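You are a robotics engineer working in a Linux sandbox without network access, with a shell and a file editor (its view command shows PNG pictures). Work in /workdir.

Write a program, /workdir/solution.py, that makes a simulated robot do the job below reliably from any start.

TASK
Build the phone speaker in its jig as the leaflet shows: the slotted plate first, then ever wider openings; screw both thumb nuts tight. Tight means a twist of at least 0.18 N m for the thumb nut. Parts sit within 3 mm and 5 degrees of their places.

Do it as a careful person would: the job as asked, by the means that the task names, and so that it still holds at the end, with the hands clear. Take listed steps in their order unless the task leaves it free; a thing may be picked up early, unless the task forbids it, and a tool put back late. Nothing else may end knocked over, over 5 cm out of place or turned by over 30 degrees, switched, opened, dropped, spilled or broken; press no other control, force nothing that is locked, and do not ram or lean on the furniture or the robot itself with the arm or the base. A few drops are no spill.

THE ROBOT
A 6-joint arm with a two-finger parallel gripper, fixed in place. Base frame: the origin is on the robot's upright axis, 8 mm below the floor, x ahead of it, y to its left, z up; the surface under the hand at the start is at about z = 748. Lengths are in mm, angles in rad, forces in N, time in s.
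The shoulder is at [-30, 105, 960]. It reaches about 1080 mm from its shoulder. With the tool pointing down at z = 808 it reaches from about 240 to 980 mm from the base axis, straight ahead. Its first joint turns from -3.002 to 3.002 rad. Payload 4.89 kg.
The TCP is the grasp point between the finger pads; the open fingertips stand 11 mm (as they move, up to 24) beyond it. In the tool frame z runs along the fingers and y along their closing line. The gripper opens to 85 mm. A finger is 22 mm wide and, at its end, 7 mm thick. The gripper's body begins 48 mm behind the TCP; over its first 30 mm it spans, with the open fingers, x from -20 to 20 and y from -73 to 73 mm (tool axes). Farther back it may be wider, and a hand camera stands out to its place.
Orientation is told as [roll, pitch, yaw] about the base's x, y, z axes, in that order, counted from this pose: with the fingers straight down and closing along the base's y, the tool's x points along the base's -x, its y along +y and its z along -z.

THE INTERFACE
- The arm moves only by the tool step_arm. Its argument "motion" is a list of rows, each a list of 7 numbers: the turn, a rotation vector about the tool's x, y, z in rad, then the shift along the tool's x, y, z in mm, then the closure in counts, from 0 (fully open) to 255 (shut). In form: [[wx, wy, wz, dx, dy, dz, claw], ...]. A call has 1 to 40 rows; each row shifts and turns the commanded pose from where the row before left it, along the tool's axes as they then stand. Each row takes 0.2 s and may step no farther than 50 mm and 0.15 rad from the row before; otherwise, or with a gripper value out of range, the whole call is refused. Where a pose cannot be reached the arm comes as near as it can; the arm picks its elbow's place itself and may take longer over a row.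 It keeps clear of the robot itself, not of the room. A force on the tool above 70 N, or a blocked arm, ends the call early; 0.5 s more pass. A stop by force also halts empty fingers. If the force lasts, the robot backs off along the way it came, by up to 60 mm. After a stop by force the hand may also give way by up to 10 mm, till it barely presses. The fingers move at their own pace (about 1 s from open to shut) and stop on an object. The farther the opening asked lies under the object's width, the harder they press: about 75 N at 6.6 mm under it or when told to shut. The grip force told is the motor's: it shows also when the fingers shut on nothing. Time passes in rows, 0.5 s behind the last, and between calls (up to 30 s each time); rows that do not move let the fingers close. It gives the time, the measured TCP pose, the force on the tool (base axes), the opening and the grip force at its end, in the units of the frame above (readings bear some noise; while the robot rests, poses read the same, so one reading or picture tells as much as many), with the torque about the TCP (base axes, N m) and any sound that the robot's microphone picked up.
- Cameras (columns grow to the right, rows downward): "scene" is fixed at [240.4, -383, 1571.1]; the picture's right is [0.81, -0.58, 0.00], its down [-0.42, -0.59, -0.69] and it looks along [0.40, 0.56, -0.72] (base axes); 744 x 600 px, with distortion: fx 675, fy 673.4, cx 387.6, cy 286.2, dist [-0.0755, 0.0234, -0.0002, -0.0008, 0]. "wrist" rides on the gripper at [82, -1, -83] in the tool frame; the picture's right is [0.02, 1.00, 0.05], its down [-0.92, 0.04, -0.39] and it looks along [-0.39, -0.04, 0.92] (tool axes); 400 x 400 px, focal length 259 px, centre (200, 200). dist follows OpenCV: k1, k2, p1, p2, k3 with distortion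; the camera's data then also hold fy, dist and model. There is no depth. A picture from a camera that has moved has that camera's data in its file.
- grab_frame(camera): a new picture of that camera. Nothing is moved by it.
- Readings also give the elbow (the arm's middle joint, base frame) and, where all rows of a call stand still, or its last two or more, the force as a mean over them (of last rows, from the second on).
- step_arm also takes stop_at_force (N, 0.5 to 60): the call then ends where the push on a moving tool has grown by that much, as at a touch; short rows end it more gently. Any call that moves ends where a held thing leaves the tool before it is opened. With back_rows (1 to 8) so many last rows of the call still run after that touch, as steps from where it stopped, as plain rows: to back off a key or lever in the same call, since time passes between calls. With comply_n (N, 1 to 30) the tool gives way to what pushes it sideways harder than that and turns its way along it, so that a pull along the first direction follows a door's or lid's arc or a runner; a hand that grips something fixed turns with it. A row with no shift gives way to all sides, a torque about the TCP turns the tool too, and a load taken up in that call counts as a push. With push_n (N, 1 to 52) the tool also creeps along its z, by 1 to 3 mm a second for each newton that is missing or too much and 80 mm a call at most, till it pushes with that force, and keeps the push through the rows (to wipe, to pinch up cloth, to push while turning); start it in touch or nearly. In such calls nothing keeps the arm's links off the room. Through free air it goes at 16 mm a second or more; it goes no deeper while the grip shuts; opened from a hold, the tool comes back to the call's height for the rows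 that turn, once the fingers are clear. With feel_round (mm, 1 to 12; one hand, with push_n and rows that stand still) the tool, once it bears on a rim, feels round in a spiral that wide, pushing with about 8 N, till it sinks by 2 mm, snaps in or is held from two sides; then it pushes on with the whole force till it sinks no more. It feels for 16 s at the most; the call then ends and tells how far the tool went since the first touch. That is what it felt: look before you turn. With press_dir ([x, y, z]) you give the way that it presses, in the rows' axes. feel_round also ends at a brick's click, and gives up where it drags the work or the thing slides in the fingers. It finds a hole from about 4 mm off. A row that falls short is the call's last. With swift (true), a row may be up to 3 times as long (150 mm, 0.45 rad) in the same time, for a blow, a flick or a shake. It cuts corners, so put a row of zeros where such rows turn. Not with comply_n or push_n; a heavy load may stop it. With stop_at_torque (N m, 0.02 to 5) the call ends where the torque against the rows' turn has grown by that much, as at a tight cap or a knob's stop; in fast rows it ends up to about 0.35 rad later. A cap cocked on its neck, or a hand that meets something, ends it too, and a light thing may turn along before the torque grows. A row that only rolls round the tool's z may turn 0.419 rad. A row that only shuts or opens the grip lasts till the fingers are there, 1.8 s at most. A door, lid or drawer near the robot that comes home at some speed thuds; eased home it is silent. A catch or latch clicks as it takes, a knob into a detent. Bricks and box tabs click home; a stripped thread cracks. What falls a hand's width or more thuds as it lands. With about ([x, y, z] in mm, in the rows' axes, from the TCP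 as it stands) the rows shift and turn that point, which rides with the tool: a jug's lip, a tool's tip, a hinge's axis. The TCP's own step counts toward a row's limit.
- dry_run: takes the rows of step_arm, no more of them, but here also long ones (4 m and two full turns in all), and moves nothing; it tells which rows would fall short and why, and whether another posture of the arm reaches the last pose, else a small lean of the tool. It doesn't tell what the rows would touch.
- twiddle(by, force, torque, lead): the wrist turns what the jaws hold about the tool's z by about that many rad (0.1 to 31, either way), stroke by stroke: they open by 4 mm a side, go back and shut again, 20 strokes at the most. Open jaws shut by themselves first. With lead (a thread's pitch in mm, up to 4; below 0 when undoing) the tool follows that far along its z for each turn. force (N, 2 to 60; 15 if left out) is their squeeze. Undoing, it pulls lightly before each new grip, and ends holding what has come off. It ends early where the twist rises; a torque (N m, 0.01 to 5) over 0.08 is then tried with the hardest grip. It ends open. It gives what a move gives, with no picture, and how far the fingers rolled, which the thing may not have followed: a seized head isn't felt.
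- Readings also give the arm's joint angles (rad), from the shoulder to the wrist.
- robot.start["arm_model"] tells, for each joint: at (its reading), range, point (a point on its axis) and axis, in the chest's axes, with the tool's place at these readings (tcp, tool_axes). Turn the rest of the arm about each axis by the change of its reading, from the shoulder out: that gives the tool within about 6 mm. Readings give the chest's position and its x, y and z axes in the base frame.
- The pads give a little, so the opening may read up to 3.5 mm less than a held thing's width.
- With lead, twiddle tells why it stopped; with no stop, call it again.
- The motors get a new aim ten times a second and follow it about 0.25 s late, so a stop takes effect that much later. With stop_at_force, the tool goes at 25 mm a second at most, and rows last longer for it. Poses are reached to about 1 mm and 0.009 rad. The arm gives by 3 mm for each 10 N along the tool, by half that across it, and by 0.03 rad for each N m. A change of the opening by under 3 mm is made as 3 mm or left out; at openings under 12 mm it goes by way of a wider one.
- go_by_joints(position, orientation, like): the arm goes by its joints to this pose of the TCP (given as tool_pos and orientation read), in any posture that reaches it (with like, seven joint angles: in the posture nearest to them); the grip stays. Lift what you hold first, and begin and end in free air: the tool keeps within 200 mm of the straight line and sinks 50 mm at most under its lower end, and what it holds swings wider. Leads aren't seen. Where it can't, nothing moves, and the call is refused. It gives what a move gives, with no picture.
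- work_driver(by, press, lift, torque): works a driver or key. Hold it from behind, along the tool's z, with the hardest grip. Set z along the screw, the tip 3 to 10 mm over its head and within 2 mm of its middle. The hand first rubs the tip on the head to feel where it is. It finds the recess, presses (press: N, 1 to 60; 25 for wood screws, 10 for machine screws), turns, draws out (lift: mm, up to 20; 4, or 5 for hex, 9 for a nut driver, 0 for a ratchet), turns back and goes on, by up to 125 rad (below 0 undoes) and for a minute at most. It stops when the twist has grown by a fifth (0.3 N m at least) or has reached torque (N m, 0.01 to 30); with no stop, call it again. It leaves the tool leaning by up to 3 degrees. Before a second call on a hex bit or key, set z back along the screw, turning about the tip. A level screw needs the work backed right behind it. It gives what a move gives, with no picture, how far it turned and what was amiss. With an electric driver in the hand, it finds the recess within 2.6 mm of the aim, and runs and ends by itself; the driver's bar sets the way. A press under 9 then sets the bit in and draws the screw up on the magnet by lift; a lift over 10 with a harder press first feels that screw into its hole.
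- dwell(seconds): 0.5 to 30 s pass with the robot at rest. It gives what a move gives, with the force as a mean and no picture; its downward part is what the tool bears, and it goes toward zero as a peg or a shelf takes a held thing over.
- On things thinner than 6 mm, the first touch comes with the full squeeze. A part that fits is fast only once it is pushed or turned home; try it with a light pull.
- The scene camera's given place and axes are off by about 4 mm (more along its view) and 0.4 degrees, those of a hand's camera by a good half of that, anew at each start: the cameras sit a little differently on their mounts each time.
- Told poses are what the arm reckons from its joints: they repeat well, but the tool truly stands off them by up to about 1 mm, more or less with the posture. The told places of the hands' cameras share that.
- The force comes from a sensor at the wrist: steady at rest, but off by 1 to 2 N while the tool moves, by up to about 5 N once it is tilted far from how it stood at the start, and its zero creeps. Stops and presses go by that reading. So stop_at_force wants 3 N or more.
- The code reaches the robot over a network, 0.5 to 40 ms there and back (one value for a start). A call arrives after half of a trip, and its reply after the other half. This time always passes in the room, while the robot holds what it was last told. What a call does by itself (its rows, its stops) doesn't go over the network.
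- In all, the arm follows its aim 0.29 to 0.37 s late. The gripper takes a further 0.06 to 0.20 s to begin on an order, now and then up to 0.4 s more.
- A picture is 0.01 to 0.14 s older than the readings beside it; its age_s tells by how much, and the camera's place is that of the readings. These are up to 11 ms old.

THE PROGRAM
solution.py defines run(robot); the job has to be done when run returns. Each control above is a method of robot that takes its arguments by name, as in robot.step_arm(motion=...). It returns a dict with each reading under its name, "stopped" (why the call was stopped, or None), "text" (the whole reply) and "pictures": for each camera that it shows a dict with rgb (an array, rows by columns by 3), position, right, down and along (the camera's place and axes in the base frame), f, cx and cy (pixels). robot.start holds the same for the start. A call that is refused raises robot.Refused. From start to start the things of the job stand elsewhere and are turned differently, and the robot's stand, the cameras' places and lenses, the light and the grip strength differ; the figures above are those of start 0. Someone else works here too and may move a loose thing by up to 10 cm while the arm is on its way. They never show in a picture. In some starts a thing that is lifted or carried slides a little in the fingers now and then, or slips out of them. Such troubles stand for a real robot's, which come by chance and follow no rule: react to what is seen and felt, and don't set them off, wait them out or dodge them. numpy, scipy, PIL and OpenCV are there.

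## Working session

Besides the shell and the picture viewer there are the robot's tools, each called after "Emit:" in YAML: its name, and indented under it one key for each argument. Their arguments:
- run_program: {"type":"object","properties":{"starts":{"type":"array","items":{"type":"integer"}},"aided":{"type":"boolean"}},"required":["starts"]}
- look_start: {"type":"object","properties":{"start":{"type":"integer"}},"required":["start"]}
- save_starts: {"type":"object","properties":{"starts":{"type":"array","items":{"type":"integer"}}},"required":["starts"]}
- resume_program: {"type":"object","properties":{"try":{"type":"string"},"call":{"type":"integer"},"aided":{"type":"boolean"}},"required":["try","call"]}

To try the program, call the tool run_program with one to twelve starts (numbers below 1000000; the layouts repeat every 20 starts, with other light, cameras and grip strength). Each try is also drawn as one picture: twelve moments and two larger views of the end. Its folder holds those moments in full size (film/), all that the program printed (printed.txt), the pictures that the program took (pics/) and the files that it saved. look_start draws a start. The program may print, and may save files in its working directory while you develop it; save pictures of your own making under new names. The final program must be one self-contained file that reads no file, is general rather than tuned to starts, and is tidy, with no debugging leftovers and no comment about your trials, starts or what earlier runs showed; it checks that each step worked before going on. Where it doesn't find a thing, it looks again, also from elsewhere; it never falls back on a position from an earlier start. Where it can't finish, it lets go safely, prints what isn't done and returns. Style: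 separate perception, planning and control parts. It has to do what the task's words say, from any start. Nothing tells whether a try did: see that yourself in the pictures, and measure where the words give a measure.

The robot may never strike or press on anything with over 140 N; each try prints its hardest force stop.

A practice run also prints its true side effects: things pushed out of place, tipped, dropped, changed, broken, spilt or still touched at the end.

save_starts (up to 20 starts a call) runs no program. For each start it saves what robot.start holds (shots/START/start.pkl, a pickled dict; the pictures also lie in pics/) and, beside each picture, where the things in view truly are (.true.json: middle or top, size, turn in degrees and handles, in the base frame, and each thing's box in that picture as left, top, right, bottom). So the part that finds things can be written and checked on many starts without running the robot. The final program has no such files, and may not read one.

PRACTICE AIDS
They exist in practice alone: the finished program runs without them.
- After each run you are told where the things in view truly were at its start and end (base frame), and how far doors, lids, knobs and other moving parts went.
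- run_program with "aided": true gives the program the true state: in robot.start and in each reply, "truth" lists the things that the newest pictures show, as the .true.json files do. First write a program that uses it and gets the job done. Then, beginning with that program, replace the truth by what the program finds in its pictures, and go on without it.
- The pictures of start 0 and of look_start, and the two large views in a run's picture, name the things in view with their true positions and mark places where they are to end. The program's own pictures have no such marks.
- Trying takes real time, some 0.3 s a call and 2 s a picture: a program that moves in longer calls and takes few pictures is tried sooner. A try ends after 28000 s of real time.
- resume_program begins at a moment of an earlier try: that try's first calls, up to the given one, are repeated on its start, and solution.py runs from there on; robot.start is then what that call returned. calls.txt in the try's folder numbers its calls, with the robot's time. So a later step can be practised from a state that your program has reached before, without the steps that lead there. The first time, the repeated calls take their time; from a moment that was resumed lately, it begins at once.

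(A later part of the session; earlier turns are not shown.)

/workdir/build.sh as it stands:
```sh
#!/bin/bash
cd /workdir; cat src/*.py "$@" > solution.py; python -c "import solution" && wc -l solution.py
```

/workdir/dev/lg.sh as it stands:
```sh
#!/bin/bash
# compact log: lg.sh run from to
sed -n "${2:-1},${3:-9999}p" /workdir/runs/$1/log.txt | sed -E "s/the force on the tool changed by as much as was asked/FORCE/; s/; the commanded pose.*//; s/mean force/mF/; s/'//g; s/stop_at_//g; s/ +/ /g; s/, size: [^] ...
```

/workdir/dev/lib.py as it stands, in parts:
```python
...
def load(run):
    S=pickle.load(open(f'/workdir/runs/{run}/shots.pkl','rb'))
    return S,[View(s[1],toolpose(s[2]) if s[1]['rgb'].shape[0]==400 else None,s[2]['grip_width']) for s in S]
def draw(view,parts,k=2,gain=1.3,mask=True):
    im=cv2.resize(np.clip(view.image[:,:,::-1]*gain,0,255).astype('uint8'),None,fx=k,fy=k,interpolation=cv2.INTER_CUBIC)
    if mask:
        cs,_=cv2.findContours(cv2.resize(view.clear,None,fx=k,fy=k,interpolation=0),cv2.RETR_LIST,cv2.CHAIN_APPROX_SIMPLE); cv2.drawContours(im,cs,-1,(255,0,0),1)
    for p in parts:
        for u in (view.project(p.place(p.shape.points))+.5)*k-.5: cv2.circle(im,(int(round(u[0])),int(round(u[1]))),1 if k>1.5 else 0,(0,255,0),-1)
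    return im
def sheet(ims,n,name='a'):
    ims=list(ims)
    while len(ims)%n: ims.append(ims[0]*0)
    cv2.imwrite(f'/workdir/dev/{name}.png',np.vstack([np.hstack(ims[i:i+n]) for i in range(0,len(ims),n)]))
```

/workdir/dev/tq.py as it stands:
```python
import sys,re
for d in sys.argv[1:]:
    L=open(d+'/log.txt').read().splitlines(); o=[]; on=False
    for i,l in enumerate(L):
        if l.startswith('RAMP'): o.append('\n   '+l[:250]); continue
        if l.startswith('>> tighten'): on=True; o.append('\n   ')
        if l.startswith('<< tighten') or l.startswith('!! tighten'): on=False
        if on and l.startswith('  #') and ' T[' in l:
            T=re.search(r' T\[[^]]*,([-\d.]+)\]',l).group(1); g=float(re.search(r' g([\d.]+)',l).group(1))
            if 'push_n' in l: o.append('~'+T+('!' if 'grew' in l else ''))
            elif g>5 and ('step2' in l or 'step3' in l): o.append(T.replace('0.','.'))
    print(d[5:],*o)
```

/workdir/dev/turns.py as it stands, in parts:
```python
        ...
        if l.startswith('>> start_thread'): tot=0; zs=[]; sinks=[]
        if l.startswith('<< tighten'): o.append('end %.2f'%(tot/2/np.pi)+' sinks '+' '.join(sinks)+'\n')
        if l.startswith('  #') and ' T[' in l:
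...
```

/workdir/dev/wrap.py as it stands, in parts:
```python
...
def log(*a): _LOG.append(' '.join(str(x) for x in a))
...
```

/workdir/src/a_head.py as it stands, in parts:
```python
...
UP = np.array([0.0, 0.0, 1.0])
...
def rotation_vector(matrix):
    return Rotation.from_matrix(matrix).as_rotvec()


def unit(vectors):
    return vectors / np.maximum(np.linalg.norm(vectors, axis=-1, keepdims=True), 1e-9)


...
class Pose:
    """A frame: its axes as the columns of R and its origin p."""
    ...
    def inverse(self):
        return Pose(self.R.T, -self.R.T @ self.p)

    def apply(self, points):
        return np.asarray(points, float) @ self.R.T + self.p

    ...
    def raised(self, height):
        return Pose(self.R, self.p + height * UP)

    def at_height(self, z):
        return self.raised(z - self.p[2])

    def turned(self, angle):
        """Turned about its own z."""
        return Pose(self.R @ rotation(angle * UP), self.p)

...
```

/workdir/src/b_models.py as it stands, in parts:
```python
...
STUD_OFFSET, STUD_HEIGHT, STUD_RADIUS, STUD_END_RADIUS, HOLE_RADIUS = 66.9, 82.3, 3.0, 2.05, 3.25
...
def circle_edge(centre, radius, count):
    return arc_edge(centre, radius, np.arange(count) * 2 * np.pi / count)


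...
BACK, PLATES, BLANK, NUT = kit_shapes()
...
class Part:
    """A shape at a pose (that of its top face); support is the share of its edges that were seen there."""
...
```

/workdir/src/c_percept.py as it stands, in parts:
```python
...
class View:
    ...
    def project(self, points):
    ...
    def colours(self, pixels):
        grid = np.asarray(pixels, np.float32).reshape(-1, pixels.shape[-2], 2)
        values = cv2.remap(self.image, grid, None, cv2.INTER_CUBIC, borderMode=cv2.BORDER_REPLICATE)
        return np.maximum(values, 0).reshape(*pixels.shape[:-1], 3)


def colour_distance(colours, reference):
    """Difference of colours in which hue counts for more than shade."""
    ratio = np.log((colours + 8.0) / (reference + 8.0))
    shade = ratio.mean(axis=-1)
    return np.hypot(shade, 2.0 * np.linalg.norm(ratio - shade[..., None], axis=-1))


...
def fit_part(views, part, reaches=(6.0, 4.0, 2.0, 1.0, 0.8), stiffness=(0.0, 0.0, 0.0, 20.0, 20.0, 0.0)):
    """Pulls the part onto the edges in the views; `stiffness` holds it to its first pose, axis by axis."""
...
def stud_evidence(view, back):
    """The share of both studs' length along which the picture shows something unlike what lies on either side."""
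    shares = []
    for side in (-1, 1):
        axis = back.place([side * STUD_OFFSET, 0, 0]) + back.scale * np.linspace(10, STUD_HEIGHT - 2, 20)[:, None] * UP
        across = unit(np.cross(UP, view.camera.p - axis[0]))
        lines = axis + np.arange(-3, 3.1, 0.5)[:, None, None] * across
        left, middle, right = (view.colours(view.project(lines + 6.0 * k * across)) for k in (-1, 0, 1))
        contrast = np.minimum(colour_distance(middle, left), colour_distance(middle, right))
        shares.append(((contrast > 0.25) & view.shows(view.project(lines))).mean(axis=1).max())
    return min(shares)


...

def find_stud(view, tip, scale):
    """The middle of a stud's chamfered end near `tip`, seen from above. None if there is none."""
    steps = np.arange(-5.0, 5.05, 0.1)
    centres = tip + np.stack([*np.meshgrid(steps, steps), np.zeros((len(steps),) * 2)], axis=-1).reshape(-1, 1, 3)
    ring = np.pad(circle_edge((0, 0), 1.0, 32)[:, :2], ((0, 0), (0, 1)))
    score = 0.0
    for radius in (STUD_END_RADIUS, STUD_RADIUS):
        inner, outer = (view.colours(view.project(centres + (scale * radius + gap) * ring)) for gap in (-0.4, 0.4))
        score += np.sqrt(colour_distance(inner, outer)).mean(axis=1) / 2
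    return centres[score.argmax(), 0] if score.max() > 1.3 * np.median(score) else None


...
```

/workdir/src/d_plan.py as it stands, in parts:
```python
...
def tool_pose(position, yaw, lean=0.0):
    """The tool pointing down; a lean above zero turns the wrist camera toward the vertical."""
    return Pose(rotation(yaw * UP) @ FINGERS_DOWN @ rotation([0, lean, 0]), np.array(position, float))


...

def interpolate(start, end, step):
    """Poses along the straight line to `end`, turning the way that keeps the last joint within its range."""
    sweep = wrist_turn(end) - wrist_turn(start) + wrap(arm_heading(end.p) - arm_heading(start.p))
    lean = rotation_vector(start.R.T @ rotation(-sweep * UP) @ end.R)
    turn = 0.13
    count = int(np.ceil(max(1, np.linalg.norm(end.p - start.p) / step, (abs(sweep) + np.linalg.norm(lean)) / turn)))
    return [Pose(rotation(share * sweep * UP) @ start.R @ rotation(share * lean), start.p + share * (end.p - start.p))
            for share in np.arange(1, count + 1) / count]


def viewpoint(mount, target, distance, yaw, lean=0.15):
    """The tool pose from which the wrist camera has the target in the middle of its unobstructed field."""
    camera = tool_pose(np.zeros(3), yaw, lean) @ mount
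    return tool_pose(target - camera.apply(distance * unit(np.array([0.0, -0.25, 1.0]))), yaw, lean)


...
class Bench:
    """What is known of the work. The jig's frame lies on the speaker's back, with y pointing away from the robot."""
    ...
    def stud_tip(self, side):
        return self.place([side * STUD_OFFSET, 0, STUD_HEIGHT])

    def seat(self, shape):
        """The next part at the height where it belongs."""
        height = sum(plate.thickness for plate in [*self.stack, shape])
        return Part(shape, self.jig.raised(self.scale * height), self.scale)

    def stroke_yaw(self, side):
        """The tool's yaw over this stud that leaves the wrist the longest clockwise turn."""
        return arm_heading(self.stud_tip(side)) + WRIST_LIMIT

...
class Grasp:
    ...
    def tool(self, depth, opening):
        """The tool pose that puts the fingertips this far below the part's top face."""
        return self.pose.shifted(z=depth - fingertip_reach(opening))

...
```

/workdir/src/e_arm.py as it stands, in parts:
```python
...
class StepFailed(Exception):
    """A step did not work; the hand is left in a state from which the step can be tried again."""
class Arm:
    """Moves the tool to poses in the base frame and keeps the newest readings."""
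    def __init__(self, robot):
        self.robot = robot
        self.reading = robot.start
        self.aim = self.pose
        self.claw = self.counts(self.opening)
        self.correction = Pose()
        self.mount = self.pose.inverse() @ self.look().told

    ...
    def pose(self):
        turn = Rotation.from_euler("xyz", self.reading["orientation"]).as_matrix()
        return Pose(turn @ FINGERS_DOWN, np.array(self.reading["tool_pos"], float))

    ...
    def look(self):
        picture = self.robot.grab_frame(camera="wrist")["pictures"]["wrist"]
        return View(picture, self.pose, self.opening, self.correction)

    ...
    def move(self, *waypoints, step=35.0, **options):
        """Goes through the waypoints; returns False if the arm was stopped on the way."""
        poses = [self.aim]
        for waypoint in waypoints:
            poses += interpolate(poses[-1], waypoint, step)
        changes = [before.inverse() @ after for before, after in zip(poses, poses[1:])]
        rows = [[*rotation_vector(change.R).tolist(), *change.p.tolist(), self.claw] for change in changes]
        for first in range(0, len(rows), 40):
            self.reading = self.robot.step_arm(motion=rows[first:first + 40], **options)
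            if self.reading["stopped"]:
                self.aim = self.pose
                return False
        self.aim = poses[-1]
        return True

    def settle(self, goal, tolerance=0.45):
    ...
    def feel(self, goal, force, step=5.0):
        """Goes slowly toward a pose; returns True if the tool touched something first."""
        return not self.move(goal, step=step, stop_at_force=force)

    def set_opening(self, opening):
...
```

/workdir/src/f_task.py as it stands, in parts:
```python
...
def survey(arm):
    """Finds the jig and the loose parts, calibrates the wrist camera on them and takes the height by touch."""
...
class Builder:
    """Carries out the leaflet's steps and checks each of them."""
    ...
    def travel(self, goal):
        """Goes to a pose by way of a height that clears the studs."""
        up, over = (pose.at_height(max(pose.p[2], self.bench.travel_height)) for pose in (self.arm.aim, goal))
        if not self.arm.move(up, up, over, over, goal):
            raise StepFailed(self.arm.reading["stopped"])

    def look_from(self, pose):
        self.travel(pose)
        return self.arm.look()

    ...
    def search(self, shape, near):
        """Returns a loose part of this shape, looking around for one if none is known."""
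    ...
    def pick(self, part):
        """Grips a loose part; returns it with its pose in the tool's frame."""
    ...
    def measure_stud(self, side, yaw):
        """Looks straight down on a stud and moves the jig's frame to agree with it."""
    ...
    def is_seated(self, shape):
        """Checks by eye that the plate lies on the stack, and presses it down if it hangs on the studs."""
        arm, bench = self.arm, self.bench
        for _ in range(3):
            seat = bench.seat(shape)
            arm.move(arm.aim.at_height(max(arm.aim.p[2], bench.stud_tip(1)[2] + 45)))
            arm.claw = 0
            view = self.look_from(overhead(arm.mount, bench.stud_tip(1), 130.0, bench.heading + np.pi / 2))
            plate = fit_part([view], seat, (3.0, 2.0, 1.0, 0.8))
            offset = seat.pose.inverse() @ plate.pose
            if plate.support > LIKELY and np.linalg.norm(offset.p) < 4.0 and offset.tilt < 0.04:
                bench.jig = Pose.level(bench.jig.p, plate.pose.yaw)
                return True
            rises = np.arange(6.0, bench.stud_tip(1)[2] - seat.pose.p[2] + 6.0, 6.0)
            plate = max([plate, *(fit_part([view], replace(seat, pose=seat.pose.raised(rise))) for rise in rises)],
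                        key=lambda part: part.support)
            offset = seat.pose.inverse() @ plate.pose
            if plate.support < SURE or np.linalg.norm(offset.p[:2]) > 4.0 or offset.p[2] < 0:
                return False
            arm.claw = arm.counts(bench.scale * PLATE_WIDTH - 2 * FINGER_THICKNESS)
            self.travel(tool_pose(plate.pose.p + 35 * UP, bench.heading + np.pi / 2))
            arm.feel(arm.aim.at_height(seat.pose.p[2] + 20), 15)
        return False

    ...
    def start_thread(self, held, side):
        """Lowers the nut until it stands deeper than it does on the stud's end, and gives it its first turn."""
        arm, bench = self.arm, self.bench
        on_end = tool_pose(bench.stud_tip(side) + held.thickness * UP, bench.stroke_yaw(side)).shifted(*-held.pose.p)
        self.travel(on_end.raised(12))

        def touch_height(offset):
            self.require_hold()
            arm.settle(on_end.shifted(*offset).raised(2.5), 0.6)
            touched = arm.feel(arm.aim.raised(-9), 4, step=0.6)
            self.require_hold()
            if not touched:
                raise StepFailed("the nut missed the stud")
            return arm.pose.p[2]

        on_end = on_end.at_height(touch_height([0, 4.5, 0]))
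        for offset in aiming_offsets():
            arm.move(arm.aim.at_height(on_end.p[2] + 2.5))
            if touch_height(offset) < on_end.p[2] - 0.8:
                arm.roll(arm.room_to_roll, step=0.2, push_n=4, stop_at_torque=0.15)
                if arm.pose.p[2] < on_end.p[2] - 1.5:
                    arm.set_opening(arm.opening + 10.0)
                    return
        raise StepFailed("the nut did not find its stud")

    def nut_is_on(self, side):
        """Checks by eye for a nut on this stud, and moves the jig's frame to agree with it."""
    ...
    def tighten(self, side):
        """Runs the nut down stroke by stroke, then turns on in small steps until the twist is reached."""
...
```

View /workdir/dev/a.png

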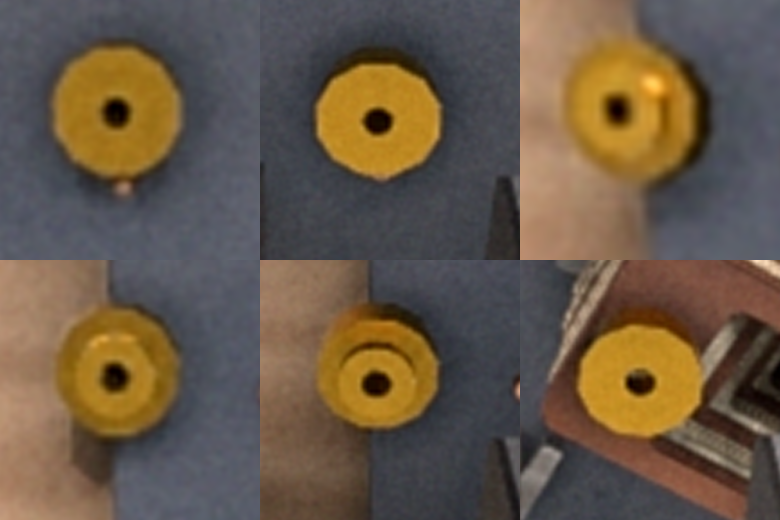

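```bash
cd /workdir; n=$(grep -n "add_plate \[horn plate 5" runs/012_start104/log.txt | cut -d: -f1); dev/lg.sh 012_start104 $n $((n+75)) 150 | grep "find_stud\|<< pick\|<< look_at\|force: 6\|force: 12" | sed -E 's/ t[0-9.]+//; s/ w[0-9].*//'; grep "<< find_stud" runs/012_start104/log.txt | sed -n '4,9p' | cut -c14-; echo; n=$(grep -n "is_seated False" runs/012_start106/log.txt | cut -d: -f1); dev/lg.sh 012_start106 $((n-8)) $((n+22)) 150 | grep -v "^>>" | sed -E 's/ t[0-9.]+//; s/ T\[[^]]*\]//'
```

```text
<< find_stud [514.52 429.85 847.48] moved [1. 1. 0.]
<< pick <horn plate 5 [-0.12 -0. 7.63] rv[-0.16 -0.11] yaw -179.78 s1.00> 
<< look_at_held_plate <horn plate 5 [-0.22 0.25 7.79] rv[0.58 0.01] yaw 0.27 s0.94> 
 #156 step11 {force: 6} p[475.1,483.4,864.0] o[0.018,0.003,2.218] F[1.2,-0.2,1.2] T[-0.07,0.2,-0.02]
<< look_at_held_plate <horn plate 5 [0. 0.03 8.29] rv[0.59 0.04] yaw 0.29 s0.95> 
 #164 step11 {force: 6} p[475.0,482.4,863.0] o[0.007,-0.002,2.216] F[0.0,-0.2,-0.4] T[-0.04,0.16,-0.07]
<< look_at_held_plate <horn plate 5 [-0.25 0.37 8.01] rv[0.61 0.03] yaw 0.29 s0.97> 
 #172 step11 {force: 6} p[475.2,481.9,863.4] o[0.014,0.002,2.217] F[0.5,0.1,0.6] T[-0.03,0.16,0.0]
<< look_at_held_plate <horn plate 5 [-0.14 -0.3 8.29] rv[ 0.38 -0.01] yaw 0.34 s0.97> 
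 #177 step11 {force: 6} p[474.3,484.0,864.8] o[0.001,0.0,2.216] F[0.8,0.7,1.1] T[-0.13,0.08,0.01]
<< look_at_held_plate <horn plate 5 [-0.06 0.14 8.26] rv[0.47 0.03] yaw 0.25 s1.00> 
 #184 step11 {force: 6} p[476.4,484.0,864.5] o[0.009,0.0,2.215] F[0.4,1.1,1.3] T[-0.14,0.02,0.01]
<< look_at_held_plate <horn plate 5 [-0.12 0.23 7.79] rv[0.47 0.03] yaw 0.24 s0.97> 
[513.53 428.76 847.48] moved [0.1 0.  0. ]
[513.44 428.8  847.48] moved [0.  0.1 0. ]
[514.52 429.85 847.48] moved [1. 1. 0.]
[513.68 428.67 847.48] moved [-1.  -1.3  0. ]
[513.84 428.64 847.48] moved [0.2 0.  0. ]
[513.73 428.71 847.48] moved [-0.2  0.   0. ]

<< look_at_held_plate <horn plate 3 [0.43 0.51 8.25] rv[0.52 0.06] yaw -0.08 s0.96> 
 #106 step8 {force: 12} p[540.4,10.8,815.0] o[0.012,0.0,1.459] F[-0.7,0.1,-0.4] w55.1 g57.8 
 #107 step1 p[540.4,10.7,815.0] o[0.018,-0.007,1.459] F[-0.3,0.4,0.0] w62.6 g0.2 mF: [-0.52,0.22,-0.04]
<< lower_onto_studs None 
 #108 step3 p[540.1,10.6,890.7] o[0.018,-0.007,1.459] F[-0.4,0.5,0.0] w62.6 g0.1 
 #109 step5 p[539.6,22.9,889.3] o[0.003,-0.004,1.459] F[-0.1,0.1,0.0] w85.3 g0.2 
 #110 shot 31 wrist
<< is_seated False 
 #111 step5 p[539.8,23.0,889.5] o[0.003,-0.004,1.459] F[-0.6,-0.2,-0.2] w85.3 g0.1 
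 #112 shot 32 wrist
<< find_stud [532.89 -55.06 844.24] moved [-0.1 -0. 0. ]
<< measure_stud None 
 #113 step18 p[587.8,17.8,994.8] o[0.0,0.148,-0.114] F[-0.4,0.1,-0.6] w85.3 g0.1 mF: [-0.32,-0.02,-0.09]
 #114 shot 33 wrist
<< search <horn plate 3 [539.48 10.78 801.74] rv[1.03 0.55] yaw 83.68 s0.83> 
<< choose_grasp <grasp [539.48 10.78 801.74] rv[-1.03 -0.55] yaw -96.32 w55.1 o67.1 d11.9 c0.0> 
 #115 step18 p[535.3,43.1,942.0] o[0.002,0.002,1.458] F[-0.1,0.0,0.2] w67.3 g0.1 mF: [-0.35,0.13,0.23]
 #116 shot 34 wrist
<< refit <horn plate 3 [539.63 10.31 802.03] rv[4.9 0.48] yaw 83.72 s0.90> 
<< choose_grasp <grasp [539.63 10.31 802.03] rv[-4.9 -0.48] yaw -96.28 w55.1 o67.1 d11.9 c0.0> 
 #117 step7 p[543.9,10.8,850.7] o[0.089,0.01,1.457] F[-0.6,0.0,0.1] w67.3 g0.2 
 #118 shot 35 wrist
<< refit <horn plate 3 [539.58 10.17 801.22] rv[-0.5 -0.33] yaw 83.74 s0.86> 
 #119 step9 {force: 5} p[540.3,10.3,808.3] o[-0.003,-0.003,1.458] F[0.1,0.0,0.0] w67.3 g0.0 
 #120 step1 p[540.1,10.4,811.4] o[-0.005,-0.003,1.458] F[-0.3,0.3,-0.2] w67.3 g0.0 
```

```bash
cd /workdir; cat >> dev/lib.py <<'E'
BY={s.name:s for s in PLATES+[NUT]}
def states(run):
    st=pickle.load(open(f'/workdir/runs/{run}/state.pkl','rb')); return st
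def bench_of(s): return Bench(Pose(*s['jig']),s['scale'],[Part(BY[n],Pose(R,p),s['scale']) for n,R,p in s['loose'] if n in BY],PLATES[:s['stack']])
def loadc(run):
    S,V=load(run); st=states(run); c=Pose(*list(st.values())[-1]['corr'])
    for v in V:
        if v.tool is not None: v.camera=v.told@c
    return S,V,st
def state_at(st,n): return st[max(k for k in st if k<=n)]
def crop(v,p,mm,n=200,gain=1.4,marks=()):
    c=v.project(np.array(p,float)); r=mm*v.focal[0]/np.linalg.norm(v.camera.p-p); k=n/2/r
    M=np.array([[k,0,n/2-c[0]*k],[0,k,n/2-c[1]*k]])
    im=cv2.warpAffine(np.clip(v.image[:,:,::-1]*gain,0,255).astype('uint8'),M,(n,n),flags=cv2.INTER_CUBIC)
    for u in (v.project(np.array(marks))-c)*k+n/2 if len(marks) else []: cv2.circle(im,(int(round(u[0])),int(round(u[1]))),1,(0,255,0),-1)
    return im
E
python - <<'E'
exec(open('/workdir/dev/lib.py').read())
import re
ims=[]
for run in sorted(glob.glob('/workdir/runs/012_*')):
    run=run.split('/')[-1]; S,V,st=loadc(run); L=open(f'/workdir/runs/{run}/log.txt').read().splitlines(); o=[]
    for i,l in enumerate(L):
        if l.startswith('<< is_seated'):
            n,k=map(int,re.match(r'  #(\d+) shot (\d+)',L[i-1]).groups()); b=bench_of(state_at(st,n-1)); seat=b.seat(PLATES[len(b.stack)])
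            p=fit_part([V[k]],seat,(3.0,2.0,1.0,.8)); off=seat.pose.inverse()@p.pose
            o.append('%.1f/%.0f/%.1f/%.2f'%(off.p[2],np.degrees(off.R[2,1]),np.degrees(off.R[2,0]),p.support))
        if l.startswith('<< find_stud [') and run.endswith('104') and len(ims)<10:
            n,k=map(int,re.match(r'  #(\d+) shot (\d+)',L[i-1]).groups()); p=np.array([float(x) for x in re.findall(r'-?\d+\.\d*',l)][:3])
            ims.append(crop(V[k],p,8,180,marks=p+3*np.pad(circle_edge((0,0),1,12)[:,:2],((0,0),(0,1)))))
    print(run[-3:],*o)
sheet(ims,5)
E
```

```text
102 1.5/-1/0.7/0.81 1.0/-0/0.8/0.83 1.2/-0/0.6/0.83 -0.2/-1/-0.2/0.81
104 0.3/-0/-0.0/0.89 0.1/1/0.1/0.89 0.2/0/-0.0/0.91 0.4/-0/0.5/0.87 0.7/-0/0.4/0.93 0.0/0/0.2/0.81 -0.3/-0/0.1/0.83 -1.1/0/-0.5/0.91
105 0.2/-0/-0.0/0.89 0.0/0/0.1/0.91 0.1/0/-0.1/0.90 0.6/0/0.4/0.84 0.7/0/0.4/0.92 0.1/1/0.1/0.86 0.3/-0/0.0/0.79 -0.4/0/-0.5/0.86
106 0.2/-1/0.1/0.93 0.1/1/0.2/0.92 0.3/0/0.0/0.92 -0.1/-2/0.4/0.84 -0.6/-1/-0.1/0.87 0.9/-0/0.5/0.92 0.5/0/0.3/0.86 0.3/-0/0.1/0.82 -0.4/0/-0.5/0.88
108 1.0/-1/0.1/0.91 0.7/0/0.3/0.94 0.9/-0/0.1/0.88 -0.2/1/-0.2/0.80 -7.0/-1/1.1/0.43 1.6/0/0.5/0.84 0.2/1/0.2/0.82 0.4/-1/0.1/0.92 -0.7/-0/-0.6/0.82
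109 0.5/-0/0.0/0.90 0.1/0/0.1/0.86 0.5/0/0.0/0.96 -0.6/1/-0.3/0.85 0.7/-0/0.4/0.88 -0.0/0/0.2/0.83 -0.3/-0/0.2/0.85 -0.9/0/-0.3/0.85
110 1.1/-0/0.4/0.88 0.6/0/0.6/0.79 0.9/1/0.3/0.91 -0.3/0/-0.1/0.83 1.0/0/0.8/0.92 0.1/-1/0.7/0.77 0.2/1/0.4/0.87 -1.0/0/-0.2/0.87
111 0.8/-1/0.2/0.89 0.3/0/0.1/0.90 0.8/0/-0.0/0.88 0.8/0/0.5/0.85 1.0/-0/0.6/0.94 0.4/1/0.1/0.80 0.2/-0/0.2/0.90 -0.8/1/-0.5/0.92
```

View /workdir/dev/a.png

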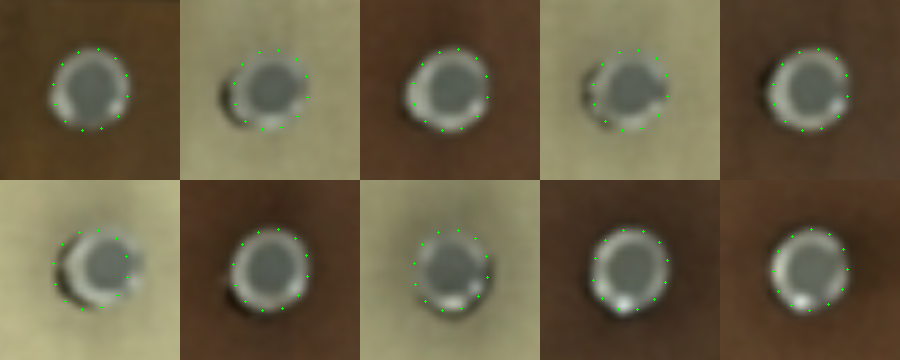

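```bash
cd /workdir; cat > dev/studs.py <<'E'
exec(open('/workdir/dev/lib.py').read())
import re
def stud2(view, tip, scale):
    steps = np.arange(-5.0, 5.05, 0.1)
    centres = tip + np.stack([*np.meshgrid(steps, steps), np.zeros((len(steps),) * 2)], axis=-1).reshape(-1, 1, 3)
    ring = np.pad(circle_edge((0, 0), 1.0, 32)[:, :2], ((0, 0), (0, 1)))
    middle, end, chamfer, ground = (view.colours(view.project(centres + scale * radius * ring)) for radius in (0.5, STUD_END_RADIUS - 0.5, STUD_RADIUS - 0.5, STUD_RADIUS + 0.5))
    score = (np.sqrt(colour_distance(end, chamfer)) + 0.5 * np.sqrt(colour_distance(chamfer, ground)) - np.sqrt(colour_distance(middle, end) + 0.03)).mean(axis=1)
    return centres[score.argmax(), 0], score.max(), np.median(score)
ims=[]; allsc=[]
for run in sys.argv[1:]:
    run=run.split('/')[-1]; S,V,st=loadc(run); L=open(f'/workdir/runs/{run}/log.txt').read().splitlines(); A=[];B=[];sc=[];neg=[]
    for i,l in enumerate(L):
        if l.startswith('<< find_stud ['):
            n,k=map(int,re.match(r'  #(\d+) shot (\d+)',L[i-1]).groups()); p=np.array([float(x) for x in re.findall(r'-?\d+\.\d*',l)][:3]); s=state_at(st,n)['scale']
            q,m,md=stud2(V[k],p,s); sc.append(m); neg.append(max(stud2(V[k],p+d,s)[1] for d in ([11,0,0],[0,-11,0])))
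            if len(A)<8: A.append(p);B.append(q)
            if np.linalg.norm(q-p)>0.4: ims.append(crop(V[k],q,8,120,marks=q+3*np.pad(circle_edge((0,0),1,12)[:,:2],((0,0),(0,1)))))
    print(run,'old',np.abs(np.diff(A,axis=0)).max(1).round(1),'new',np.abs(np.diff(B,axis=0)).max(1).round(1),'score %.2f neg %.2f'%(min(sc),max(neg)))
print(len(ims)); sheet(ims[:16],8)
E
python dev/studs.py runs/012_* runs/009_*
```

```text
012_start102 old [0.5 0.2 0.3 0.6 0.3 0.7 0.3] new [1.2 0.2 3.5 3.2 3.1 2.7 0.3] score 0.40 neg 0.34
012_start104 old [0.5 0.2 0.1 0.1 1.1 1.2 0.2] new [0.4 0.1 0.2 0.1 0.2 0.1 0.2] score 0.48 neg 0.49
012_start105 old [0.7 0.2 0.3 0.  0.8 0.5 0.5] new [0.6 0.2 0.4 0.2 0.1 0.4 0.3] score 0.51 neg 0.53
012_start106 old [0.2 0.2 0.3 0.1 0.2 0.1 0.1] new [0.3 0.4 0.2 0.1 0.2 0.2 0.2] score 0.55 neg 0.49
012_start108 old [0.2 0.3 0.1 0.5 0.3 0.2 0. ] new [0.2 0.2 0.1 0.4 0.3 0.2 0.1] score 0.42 neg 0.39
012_start109 old [0.2 0.3 0.1 0.1 0.2 0.2 0.3] new [0.2 0.3 0.1 0.1 0.2 0.2 0.3] score 0.45 neg 0.39
012_start110 old [0.4 0.7 0.1 0.2 0.1 0.4 0.2] new [0.4 0.4 0.3 0.4 0.2 0.3 0.1] score 0.49 neg 0.40
012_start111 old [0.3 0.5 0.3 0.1 1.1 0.8 0.6] new [0.3 0.4 0.2 0.1 0.1 1.8 1.9] score 0.43 neg 0.55
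009_start100 old [0.7 0.  0.2 0.4 0.4 0.2 0.2] new [0.9 0.1 0.2 0.3 0.2 0.2 0.2] score 0.44 neg 0.41
009_start101 old [0.5 0.2 0.3 0.2 0.1 0.1 1. ] new [1.3 1.3 1.4 1.3 1.  1.  0.1] score 0.36 neg 0.37
009_start103 old [0.6 0.2 0.3 0.2 0.7 0.3 0.8] new [0.6 0.2 0.3 0.1 0.1 0.6 0.2] score 0.43 neg 0.39
009_start7 old [0.4 0.2 0.1 0.4 0.5 0.4 0.6] new [0.5 0.3 0.1 0.5 0.4 0.4 0.2] score 0.60 neg 0.49
27
```

View /workdir/dev/a.png

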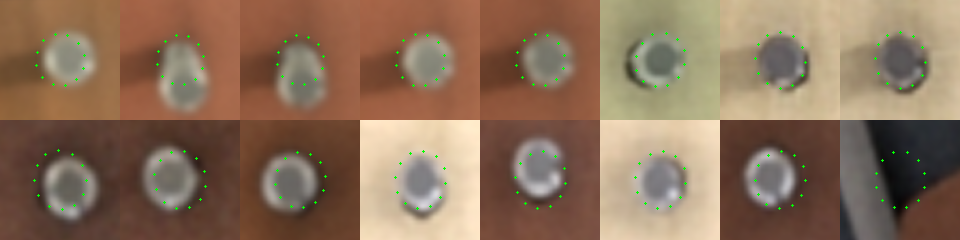

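```bash
cd /workdir; cat > dev/studs.py <<'E'
exec(open('/workdir/dev/lib.py').read())
import re
ring = np.pad(circle_edge((0, 0), 1.0, 32)[:, :2], ((0, 0), (0, 1)))
steps = np.arange(-5.0, 5.05, 0.125)
def all_(view, tip, scale):
    centres = tip + np.stack([*np.meshgrid(steps, steps), np.zeros((len(steps),) * 2)], axis=-1).reshape(-1, 1, 3)
    rings = np.log(np.array([view.colours(view.project(centres + scale * r * ring)) for r in (0.75, 1.6, 2.5, 3.4)]) + 8)
    d = np.diff(rings, axis=0)
    along = (d * unit(d.mean(axis=2, keepdims=True))).sum(-1)
    ss = (np.sign(along) * np.sqrt(abs(along))).mean(2)
    A = ss[1] + ss[2]
    # edge direction agreement
    B = 0; C=0
    for r in (STUD_END_RADIUS, STUD_RADIUS):
        f = lambda off: np.log(view.colours(view.project(centres + scale * r * ring + off)) + 8)
        rad = f(0.3 * ring) - f(-0.3 * ring); t = np.cross(UP, ring); tan = f(0.3 * t) - f(-0.3 * t)
        r2, t2 = (rad ** 2).sum(-1), (tan ** 2).sum(-1)
        B = B + ((r2 - t2) / (r2 + t2 + 0.05 ** 2)).mean(1) / 2
        C = C + (r2 / (r2 + 8*t2 + 0.07 ** 2)).mean(1) / 2
    return [(centres[s.argmax(), 0], s.max()) for s in (A, B, C)]
ims=[]
for run in sys.argv[1:]:
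    run=run.split('/')[-1]; S,V,st=loadc(run); L=open(f'/workdir/runs/{run}/log.txt').read().splitlines(); P=[];sc=[];neg=[]
    for i,l in enumerate(L):
        if l.startswith('<< find_stud [') and len(P)<10:
            n,k=map(int,re.match(r'  #(\d+) shot (\d+)',L[i-1]).groups()); p=np.array([float(x) for x in re.findall(r'-?\d+\.\d*',l)][:3]); s=state_at(st,n)['scale']
            r=all_(V[k],p,s); sc.append([m for _,m in r]); neg.append([m for _,m in all_(V[k],p+[[11,0,0],[0,-11,0]][k%2],s)])
            P.append([p]+[q for q,_ in r])
            if np.ptp(P[-1],axis=0).max()>0.45: ims.append(np.vstack([crop(V[k],q,6,90,marks=q+3*ring[::4]) for q in P[-1]]))
    P=np.array(P[:8]); print(run[-8:],'dev',np.linalg.norm(P-np.median(P,axis=0),axis=2).max(0),'min',np.min(sc,0),'neg',np.max(neg,0))
print(len(ims)); sheet(ims[:12],min(12,len(ims)))
E
python dev/studs.py runs/012_* runs/009_*
```

```text
start102 dev [0.63 5.79 0.57 0.55] min [0.93 0.53 0.44] neg [0.95 0.33 0.31]
start104 dev [1.51 0.47 0.53 0.55] min [0.96 0.59 0.51] neg [0.98 0.3  0.33]
start105 dev [0.78 0.78 0.6  0.6 ] min [0.96 0.65 0.55] neg [1.05 0.41 0.35]
start106 dev [0.66 0.73 0.68 0.66] min [1.01 0.66 0.6 ] neg [0.86 0.3  0.27]
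start108 dev [0.47 0.53 0.52 0.69] min [0.92 0.67 0.54] neg [0.87 0.34 0.3 ]
start109 dev [0.28 0.52 0.21 0.49] min [0.93 0.49 0.44] neg [0.75 0.35 0.29]
start110 dev [0.65 0.72 0.48 0.53] min [0.95 0.64 0.57] neg [0.84 0.34 0.29]
start111 dev [1.17 1.45 1.03 0.93] min [0.82 0.57 0.49] neg [1.29 0.36 0.32]
start100 dev [0.68 0.52 0.82 0.78] min [1.06 0.6  0.52] neg [0.95 0.39 0.34]
start101 dev [1.16 0.73 1.12 1.2 ] min [0.95 0.63 0.53] neg [0.92 0.35 0.3 ]
start103 dev [1.08 1.51 1.21 1.09] min [0.9  0.62 0.54] neg [0.79 0.27 0.26]
9_start7 dev [0.53 0.5  0.43 0.41] min [1.23 0.75 0.61] neg [0.83 0.41 0.34]
24
```

View /workdir/dev/a.png

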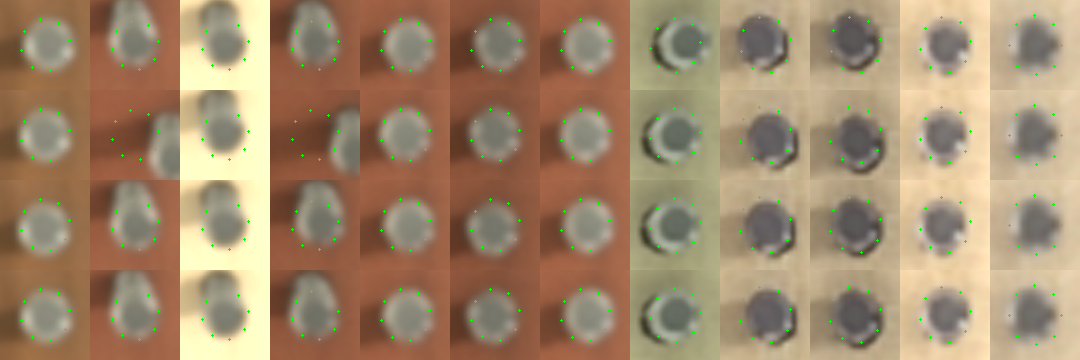

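```bash
cd /workdir; dev/lg.sh 012_start104 585 593 150 | grep -v "^>>"; dev/lg.sh 012_start106 581 589 150 | grep -v "^>>"; python - <<'E'
exec(open('/workdir/dev/lib.py').read())
ims=[]
for run,ks in (('012_start104',(73,74)),('012_start106',(70,71))):
    S,V,st=loadc(run)
    for k in ks: ims.append(draw(V[k],[],2,1.3,False)[100:620,270:530])
sheet(ims,4)
E
```

```text
<< refit <thumb nut [377.18 685.02 767.98] rv[-0. 0.] yaw -0.00 s1.00> 
<< choose_grasp <grasp [377.18 685.02 767.98] rv[-0. -0.] yaw -90.00 w25.1 o37.1 d10.9 c0.0> 
 #334 t512.6 step8 p[401.5,676.5,814.5] o[-0.009,-0.005,1.719] F[0.1,0.5,0.1] T[-0.05,0.01,0.02] w36.9 g0.0 
 #335 shot 74 wrist
<< refit <thumb nut [377.15 684.95 767.98] rv[0. 0.] yaw -0.00 s1.00> 
 #336 t514.7 step9 {force: 5} p[402.4,676.4,791.6] o[-0.007,-0.005,1.719] F[0.7,0.2,1.4] T[-0.02,0.12,0.03] w36.9 g0.2 stopped in row 8: FORCE
!! pick FAILED something is in the fingers way
<< refit <thumb nut [592.66 332.04 765.15] rv[-0. -0.] yaw 0.00 s0.95> 
<< choose_grasp <grasp [592.66 332.04 765.15] rv[ 0. -0.] yaw -135.00 w25.0 o37.0 d10.8 c0.0> 
 #337 t548.3 step9 p[604.9,329.6,817.8] o[-0.005,-0.003,0.754] F[-0.1,-0.2,0.0] T[0.02,-0.02,0.04] w37.7 g0.1 
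 #338 shot 71 wrist
<< refit <thumb nut [593.08 331.74 765.15] rv[ 0. -0.] yaw 0.00 s0.99> 
 #339 t550.6 step9 {force: 5} p[605.0,329.4,788.3] o[-0.005,-0.003,0.754] F[-0.1,0.2,-0.9] T[-0.04,0.0,0.02] w37.7 g0.1 stopped in row 9: FORCE
!! pick FAILED something is in the fingers way
```

View /workdir/dev/a.png

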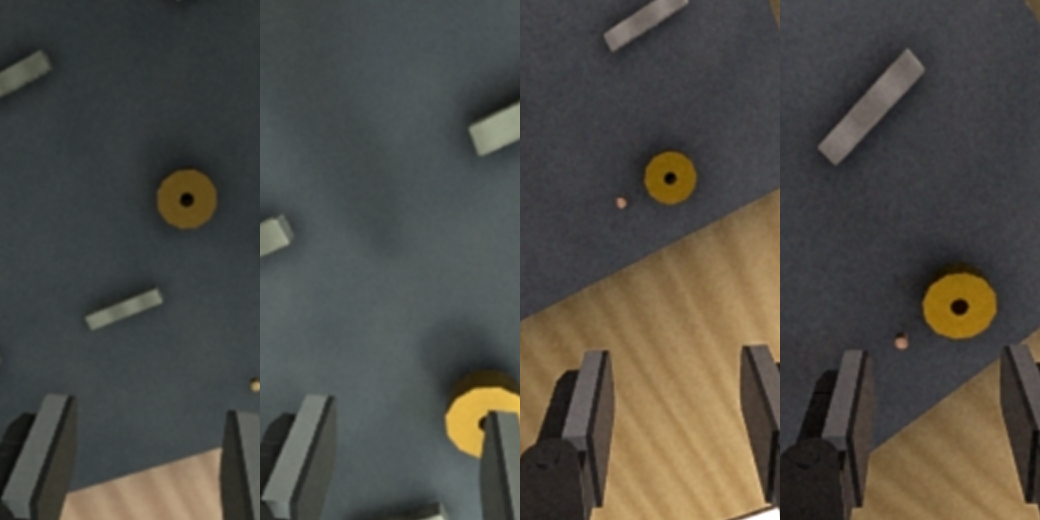

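```bash
cd /workdir; dev/lg.sh 012_start106 560 581 220 | grep  "#.*step\|find_stud\|search <"; sed -n '/#330 /p;/#331 /p' runs/012_start106/log.txt | cut -c100-400; cat runs/0*/log.txt | grep -o "g[0-9.]* [a-z].*" | sed -E 's/^g[0-9.]+ //; s/mean force: \[[^]]*\]//; s/[0-9.]+/N/g' | sort | uniq -c | sort -rn | head -20 | cut -c1-250
```

```text
 #328 t533.9 step2 p[533.0,-55.0,864.9] o[0.0,0.0,1.295] F[-2.5,-1.3,0.0] T[0.03,0.11,0.23] w23.5 g53.8 
 #329 t534.9 step2 p[533.5,-54.5,865.0] o[0.004,0.002,1.218] F[-2.2,-1.1,-0.1] T[-0.01,0.06,0.84] w24.1 g55.2 
 #330 t536.0 step1 p[533.5,-54.5,865.0] o[0.003,0.002,1.192] F[-0.2,0.0,-0.3] T[-0.01,-0.01,0.01] w34.7 g0.0 mF: [-0.51,-0.33,-0.2]
 #331 t539.8 step16 p[479.8,106.0,897.2] o[-0.005,0.004,2.698] F[0.1,0.4,-0.2] T[-0.07,0.02,0.04] w34.7 g0.1 
 #333 t541.5 step5 p[478.9,106.3,887.1] o[-0.003,0.004,2.698] F[-0.1,0.1,-0.4] T[0.0,-0.01,0.04] w34.7 g0.0 
<< find_stud [547.41 76.37 844.24] moved [ 0.5 -0. 0. ]
<< search <thumb nut [592.56 331.35 765.93] rv[-0. -0.] yaw 0.00 s1.00> 
 #335 t545.7 step17 p[613.1,360.2,904.3] o[-0.005,-0.004,1.016] F[-0.2,0.2,-0.7] T[-0.03,-0.02,0.01] w37.7 g0.0 mF: [-0.04,0.27,-0.06]
 w34.7 g0.0 mean force: [-0.51,-0.33,-0.2]
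 w34.7 g0.1 
    709 
    125 stopped in row N: the force on the tool changed by as much as was asked; the commanded pose now lies on the row's line,as far along as the tool got
     19 stopped in row N: the torque grew by the amount asked; the commanded pose is now the measured one
      5 stopped in row N: the held thing left the tool; the commanded pose is now the measured one
      5 out of reach,approached as far as the arm can: row N (row N: joint N at its end (N is at the shoulder); short by N mm and N rad)
      4 g is in the fingers' way
      3 g left the tool; the commanded pose is now the measured one
      2 heard: thud | stopped in row N: the held thing left the tool; the commanded pose is now the measured one
      2  | fingers rolled: N | strokes: N | stopped: the jaws are shut,and hold nothing
      1 stops so far: N,the hardest at N N | stopped: the force on the tool passed its limit at N N (the readings are from after the stop); the commanded pose is now the measured one | fingers rolled: N | strokes: N
      1 stops so far: N,the hardest at N N
      1  | the tool went since the first touch: [-N,-N,N]
      1  | stops so far: N,the hardest at N N | fingers rolled: N | strokes: N | stopped: the jaws are shut,and hold nothing
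      1  | fingers rolled: N | strokes: N | stopped: the grip shut on nothing
      1  | fingers rolled: N | strokes: N
```

```bash
cd /workdir; mkdir -p bak; cp -r src bak/src_012; python - <<'E'
import re
def sub(f,a,b):
    s=open(f).read(); assert s.count(a)==1,(f,a,s.count(a)); open(f,'w').write(s.replace(a,b))
sub('src/c_percept.py','''    ring = np.pad(circle_edge((0, 0), 1.0, 32)[:, :2], ((0, 0), (0, 1)))
    score = 0.0
    for radius in (STUD_END_RADIUS, STUD_RADIUS):
        inner, outer = (view.colours(view.project(centres + (scale * radius + gap) * ring)) for gap in (-0.4, 0.4))
        score += np.sqrt(colour_distance(inner, outer)).mean(axis=1) / 2
    return centres[score.argmax(), 0] if score.max() > 1.3 * np.median(score) else None
''','''    ring = np.pad(circle_edge((0, 0), 1.0, 32)[:, :2], ((0, 0), (0, 1)))
    score = 0.0
    for radius in (STUD_END_RADIUS, STUD_RADIUS):
        across, along = (contrast(view, centres + scale * radius * ring, 0.3 * way) for way in (ring, np.cross(UP, ring)))
        score += ((across - along) / (across + along + 0.05 ** 2)).mean(axis=1) / 2
    return centres[score.argmax(), 0] if score.max() > 0.4 else None
''')
sub('src/c_percept.py','''def find_stud(view''','''def contrast(view, points, steps):
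    """The squared difference of the log colours at a step before and behind each point."""
    before, behind = (np.log(view.colours(view.project(points + way * steps)) + 8.0) for way in (-1, 1))
    return ((before - behind) ** 2).sum(axis=-1)


def find_stud(view''')
sub('src/c_percept.py','''        contrast = np.minimum(colour_distance(middle, left), colour_distance(middle, right))
        shares.append(((contrast > 0.25)''','''        unlike = np.minimum(colour_distance(middle, left), colour_distance(middle, right))
        shares.append(((unlike > 0.25)''')
sub('src/d_plan.py','''def interpolate(''','''def within_reach(pose):
    """The pose, drawn toward the robot if the arm would have to stretch fully for it."""
    wrist = pose.apply(-242.0 * UP) - [60.0, 0.0, 960.0]
    reach = np.hypot(np.sqrt(790.0 ** 2 - wrist[2] ** 2) + 100.0, 135.0)
    return Pose(pose.R, pose.p - max(0.0, np.hypot(*wrist[:2]) - reach) * unit(wrist * [1, 1, 0]))


def interpolate(''')
sub('src/d_plan.py','''    return tool_pose(target - camera.apply(distance * unit(np.array([0.0, -0.25, 1.0]))), yaw, lean)''','''    return within_reach(tool_pose(target - camera.apply(distance * unit(np.array([0.0, -0.25, 1.0]))), yaw, lean))''')
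sub('src/e_arm.py','''            if self.reading["stopped"]:
                self.aim = self.pose
                return False
        self.aim = poses[-1]
        return True
''','''            if self.reading["stopped"] or "out of reach" in self.reading["text"]:
                self.aim = self.pose
                return False
        self.aim = poses[-1]
        return True

    def go(self, *waypoints):
        """Like move, in free air. Rows are relative, so errors add up on the way; they are made up for at the end."""
        if not self.move(*waypoints):
            return False
        error = self.aim.inverse() @ self.pose
        if np.linalg.norm(error.p) < 2.0 and np.linalg.norm(rotation_vector(error.R)) < 0.02:
            return True
        self.aim = self.pose
        return self.move(waypoints[-1])
''')
sub('src/e_arm.py','''        return not self.move(goal, step=step, stop_at_force=force)
''','''        arrived = self.move(goal, step=step, stop_at_force=force)
        self.aim = Pose(goal.R, self.aim.p)
        return not arrived
''')
sub('src/e_arm.py','''        self.aim = self.pose
        return not self.reading["stopped"]''','''        self.aim = self.pose if self.reading["stopped"] else Pose(self.aim.turned(angle).R, self.pose.p)
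        return not self.reading["stopped"]''')
sub('src/f_task.py','''        up, over = (pose.at_height(max(pose.p[2], self.bench.travel_height)) for pose in (self.arm.aim, goal))
        if not self.arm.move(up, up, over, over, goal):
            raise StepFailed(self.arm.reading["stopped"])''','''        up, over = (within_reach(pose.at_height(max(pose.p[2], self.bench.travel_height))) for pose in (self.arm.aim, goal))
        if not self.arm.go(up, up, over, over, goal):
            raise StepFailed(self.arm.reading["stopped"] or "a place is out of the arm's reach")''')
sub('src/f_task.py','offset.tilt < 0.04','abs(offset.R[2, 0]) < 0.035')
sub('src/f_task.py','on_end.p[2] - 0.8','on_end.p[2] - 0.35')
sub('src/f_task.py','on_end.p[2] - 1.5','on_end.p[2] - 1.2')
E
cat > dev/sub.py <<'E'
def sub(f,a,b):
    f='/workdir/src/'+[x for x in __import__('os').listdir('/workdir/src') if x.startswith(f)][0]
    s=open(f).read(); assert s.count(a)==1,(f,a,s.count(a)); open(f,'w').write(s.replace(a,b))
E
cat > dev/x4.py <<'E'
def run(robot):
    arm = Arm(robot); B = Builder(arm, survey(arm)); bench = B.bench; side = 1
    B.measure_stud(side, bench.stroke_yaw(side))
    held = B.pick(B.search(NUT, bench.stud_tip(side)))
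    B.travel(arm.aim.raised(100)); arm.look()
    B.start_thread(held, side); B.nut_is_on(side)
    # side views of the nut on the stud
    for lean in (-0.5, -0.9):
        B.look_from(viewpoint(arm.mount, bench.stud_tip(side) + 5 * UP, 170.0, bench.heading, lean))
    arm.move(arm.aim.raised(60))
    with suppress(StepFailed): B.tighten(side)
    B.nut_is_on(side)
E
./build.sh dev/x4.py dev/wrap.py
```

```text
1287 solution.py
```

Emit:
run_program:
  starts: [104,105]

```text
start 104: the program ran to its end; ended at 219 s after 90 calls; force stops 0; side effects: none; picture: runs/013_start104/film.png
truly, at the start (base frame, mm): phone slot plate middle [499.0, 763.0, 768.0], turned -31.0 degrees; horn plate middle [753.0, 449.0, 766.0], turned 116.0 degrees; horn plate middle [656.0, 378.0, 766.0], turned -45.0 degrees; horn plate middle [376.0, 635.0, 766.0], turned -42.0 degrees; horn plate middle [611.0, 316.0, 766.0], turned 136.0 degrees; horn plate middle [618.0, 583.0, 766.0], turned 126.0 degrees; horn plate middle [446.0, 686.0, 766.0], turned 144.0 degrees; horn plate middle [555.0, 542.0, 766.0], turned -53.0 degrees; thumb nut middle [313.0, 751.0, 762.0], turned -175.0 degrees; thumb nut middle [698.0, 239.0, 762.0], turned -56.0 degrees
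truly, at the end (base frame, mm): phone slot plate middle [499.0, 763.0, 768.0], turned -31.0 degrees; horn plate middle [753.0, 449.0, 766.0], turned 116.0 degrees; horn plate middle [656.0, 378.0, 766.0], turned -45.0 degrees; horn plate middle [376.0, 635.0, 766.0], turned -42.0 degrees; horn plate middle [611.0, 316.0, 766.0], turned 136.0 degrees; horn plate middle [618.0, 583.0, 766.0], turned 126.0 degrees; horn plate middle [446.0, 686.0, 766.0], turned 144.0 degrees; horn plate middle [555.0, 542.0, 766.0], turned -53.0 degrees; thumb nut middle [514.0, 429.0, 848.0], turned 179.0 degrees; speaker back middle [475.0, 482.0, 802.0], turned -54.0 degrees; grey project board middle [546.0, 535.0, 749.0], turned -53.0 degrees; speaker leaflet middle [740.0, 711.0, 868.0], turned -53.0 degrees

start 105: the program ran to its end; ended at 244 s after 99 calls; force stops 0; side effects: none; picture: runs/013_start105/film.png
truly, at the start (base frame, mm): phone slot plate middle [763.0, 136.0, 773.0], turned 152.0 degrees; horn plate middle [846.0, 184.0, 772.0], turned 137.0 degrees; horn plate middle [472.0, 416.0, 772.0], turned -56.0 degrees; horn plate middle [735.0, 359.0, 772.0], turned -56.0 degrees; horn plate middle [557.0, 480.0, 772.0], turned -69.0 degrees; horn plate middle [682.0, 66.0, 770.0], turned 144.0 degrees; horn plate middle [636.0, 515.0, 772.0], turned 102.0 degrees; horn plate middle [665.0, 311.0, 772.0], turned -56.0 degrees; thumb nut middle [456.0, 522.0, 768.0], turned -69.0 degrees; thumb nut middle [777.0, 22.0, 768.0], turned 111.0 degrees; speaker back middle [585.0, 256.0, 806.0], turned -56.0 degrees; grey project board middle [655.0, 304.0, 756.0], turned -56.0 degrees
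truly, at the end (base frame, mm): phone slot plate middle [764.0, 136.0, 773.0], turned 152.0 degrees; horn plate middle [846.0, 184.0, 772.0], turned 137.0 degrees; horn plate middle [473.0, 416.0, 772.0], turned -56.0 degrees; horn plate middle [735.0, 359.0, 772.0], turned -56.0 degrees; horn plate middle [557.0, 480.0, 772.0], turned -69.0 degrees; horn plate middle [682.0, 66.0, 770.0], turned 144.0 degrees; horn plate middle [636.0, 515.0, 772.0], turned 102.0 degrees; horn plate middle [665.0, 311.0, 772.0], turned -56.0 degrees; thumb nut middle [456.0, 522.0, 768.0], turned -69.0 degrees; thumb nut middle [620.0, 203.0, 850.0], turned -3.0 degrees; speaker back middle [585.0, 256.0, 806.0], turned -56.0 degrees; grey project board middle [655.0, 304.0, 756.0], turned -56.0 degrees; speaker leaflet middle [889.0, 411.0, 875.0], turned -55.0 degrees
```

```bash
cd /workdir; python dev/sum.py runs/013_*; python dev/tq.py runs/013_*; sed -i "s/if l.startswith('<< tighten'): o.append('end/if l.startswith(('<< tighten','!! tighten')): o.append('end/" dev/turns.py; python dev/turns.py runs/013_*; python - <<'E'
exec(open('/workdir/dev/lib.py').read())
ims=[]
for run in ('013_start104','013_start105'):
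    S,V,st=loadc(run); b=bench_of(list(st.values())[-1]); n=len(V)
    ims.append(crop(V[n-5],V[n-5].tool.apply([0,0,20]),30,260))
    for k in (n-3,n-2): ims.append(crop(V[k],b.stud_tip(1)+5*UP,22,260))
sheet(ims,3)
E
```

```text
== 013_start104 real 242. -1.9 r-3.0 ~~~~~~T 
     !! tighten the nut binds before it is down #87 s14 l111
== 013_start105 real 291. -0.9 r-1.6 ~~~~~~~T 
     !! tighten the nut binds before it is down #96 s14 l120
013_start104 
    ~0.04 ~0.03 ~0.02 ~0.02 ~0.01 ~-0.09! .12 .18 .19 .65
013_start105 
    ~0.02 ~0.02 ~0.01 ~0.01 ~0.01 ~0.02 ~-0.15! .17 .34
013_start104 scale 0.990 protr 7.23
 entry 1.9 stop 5.74 end 5.79 sinks 1.1 0.7 0.9 0.9 1.0 0.8 0.3
013_start105 scale 0.955 protr 6.97
 entry 0.9 stop 6.99 end 7.02 sinks 0.7 1.2 1.0 1.1 1.0 1.0 0.8 1.1
```

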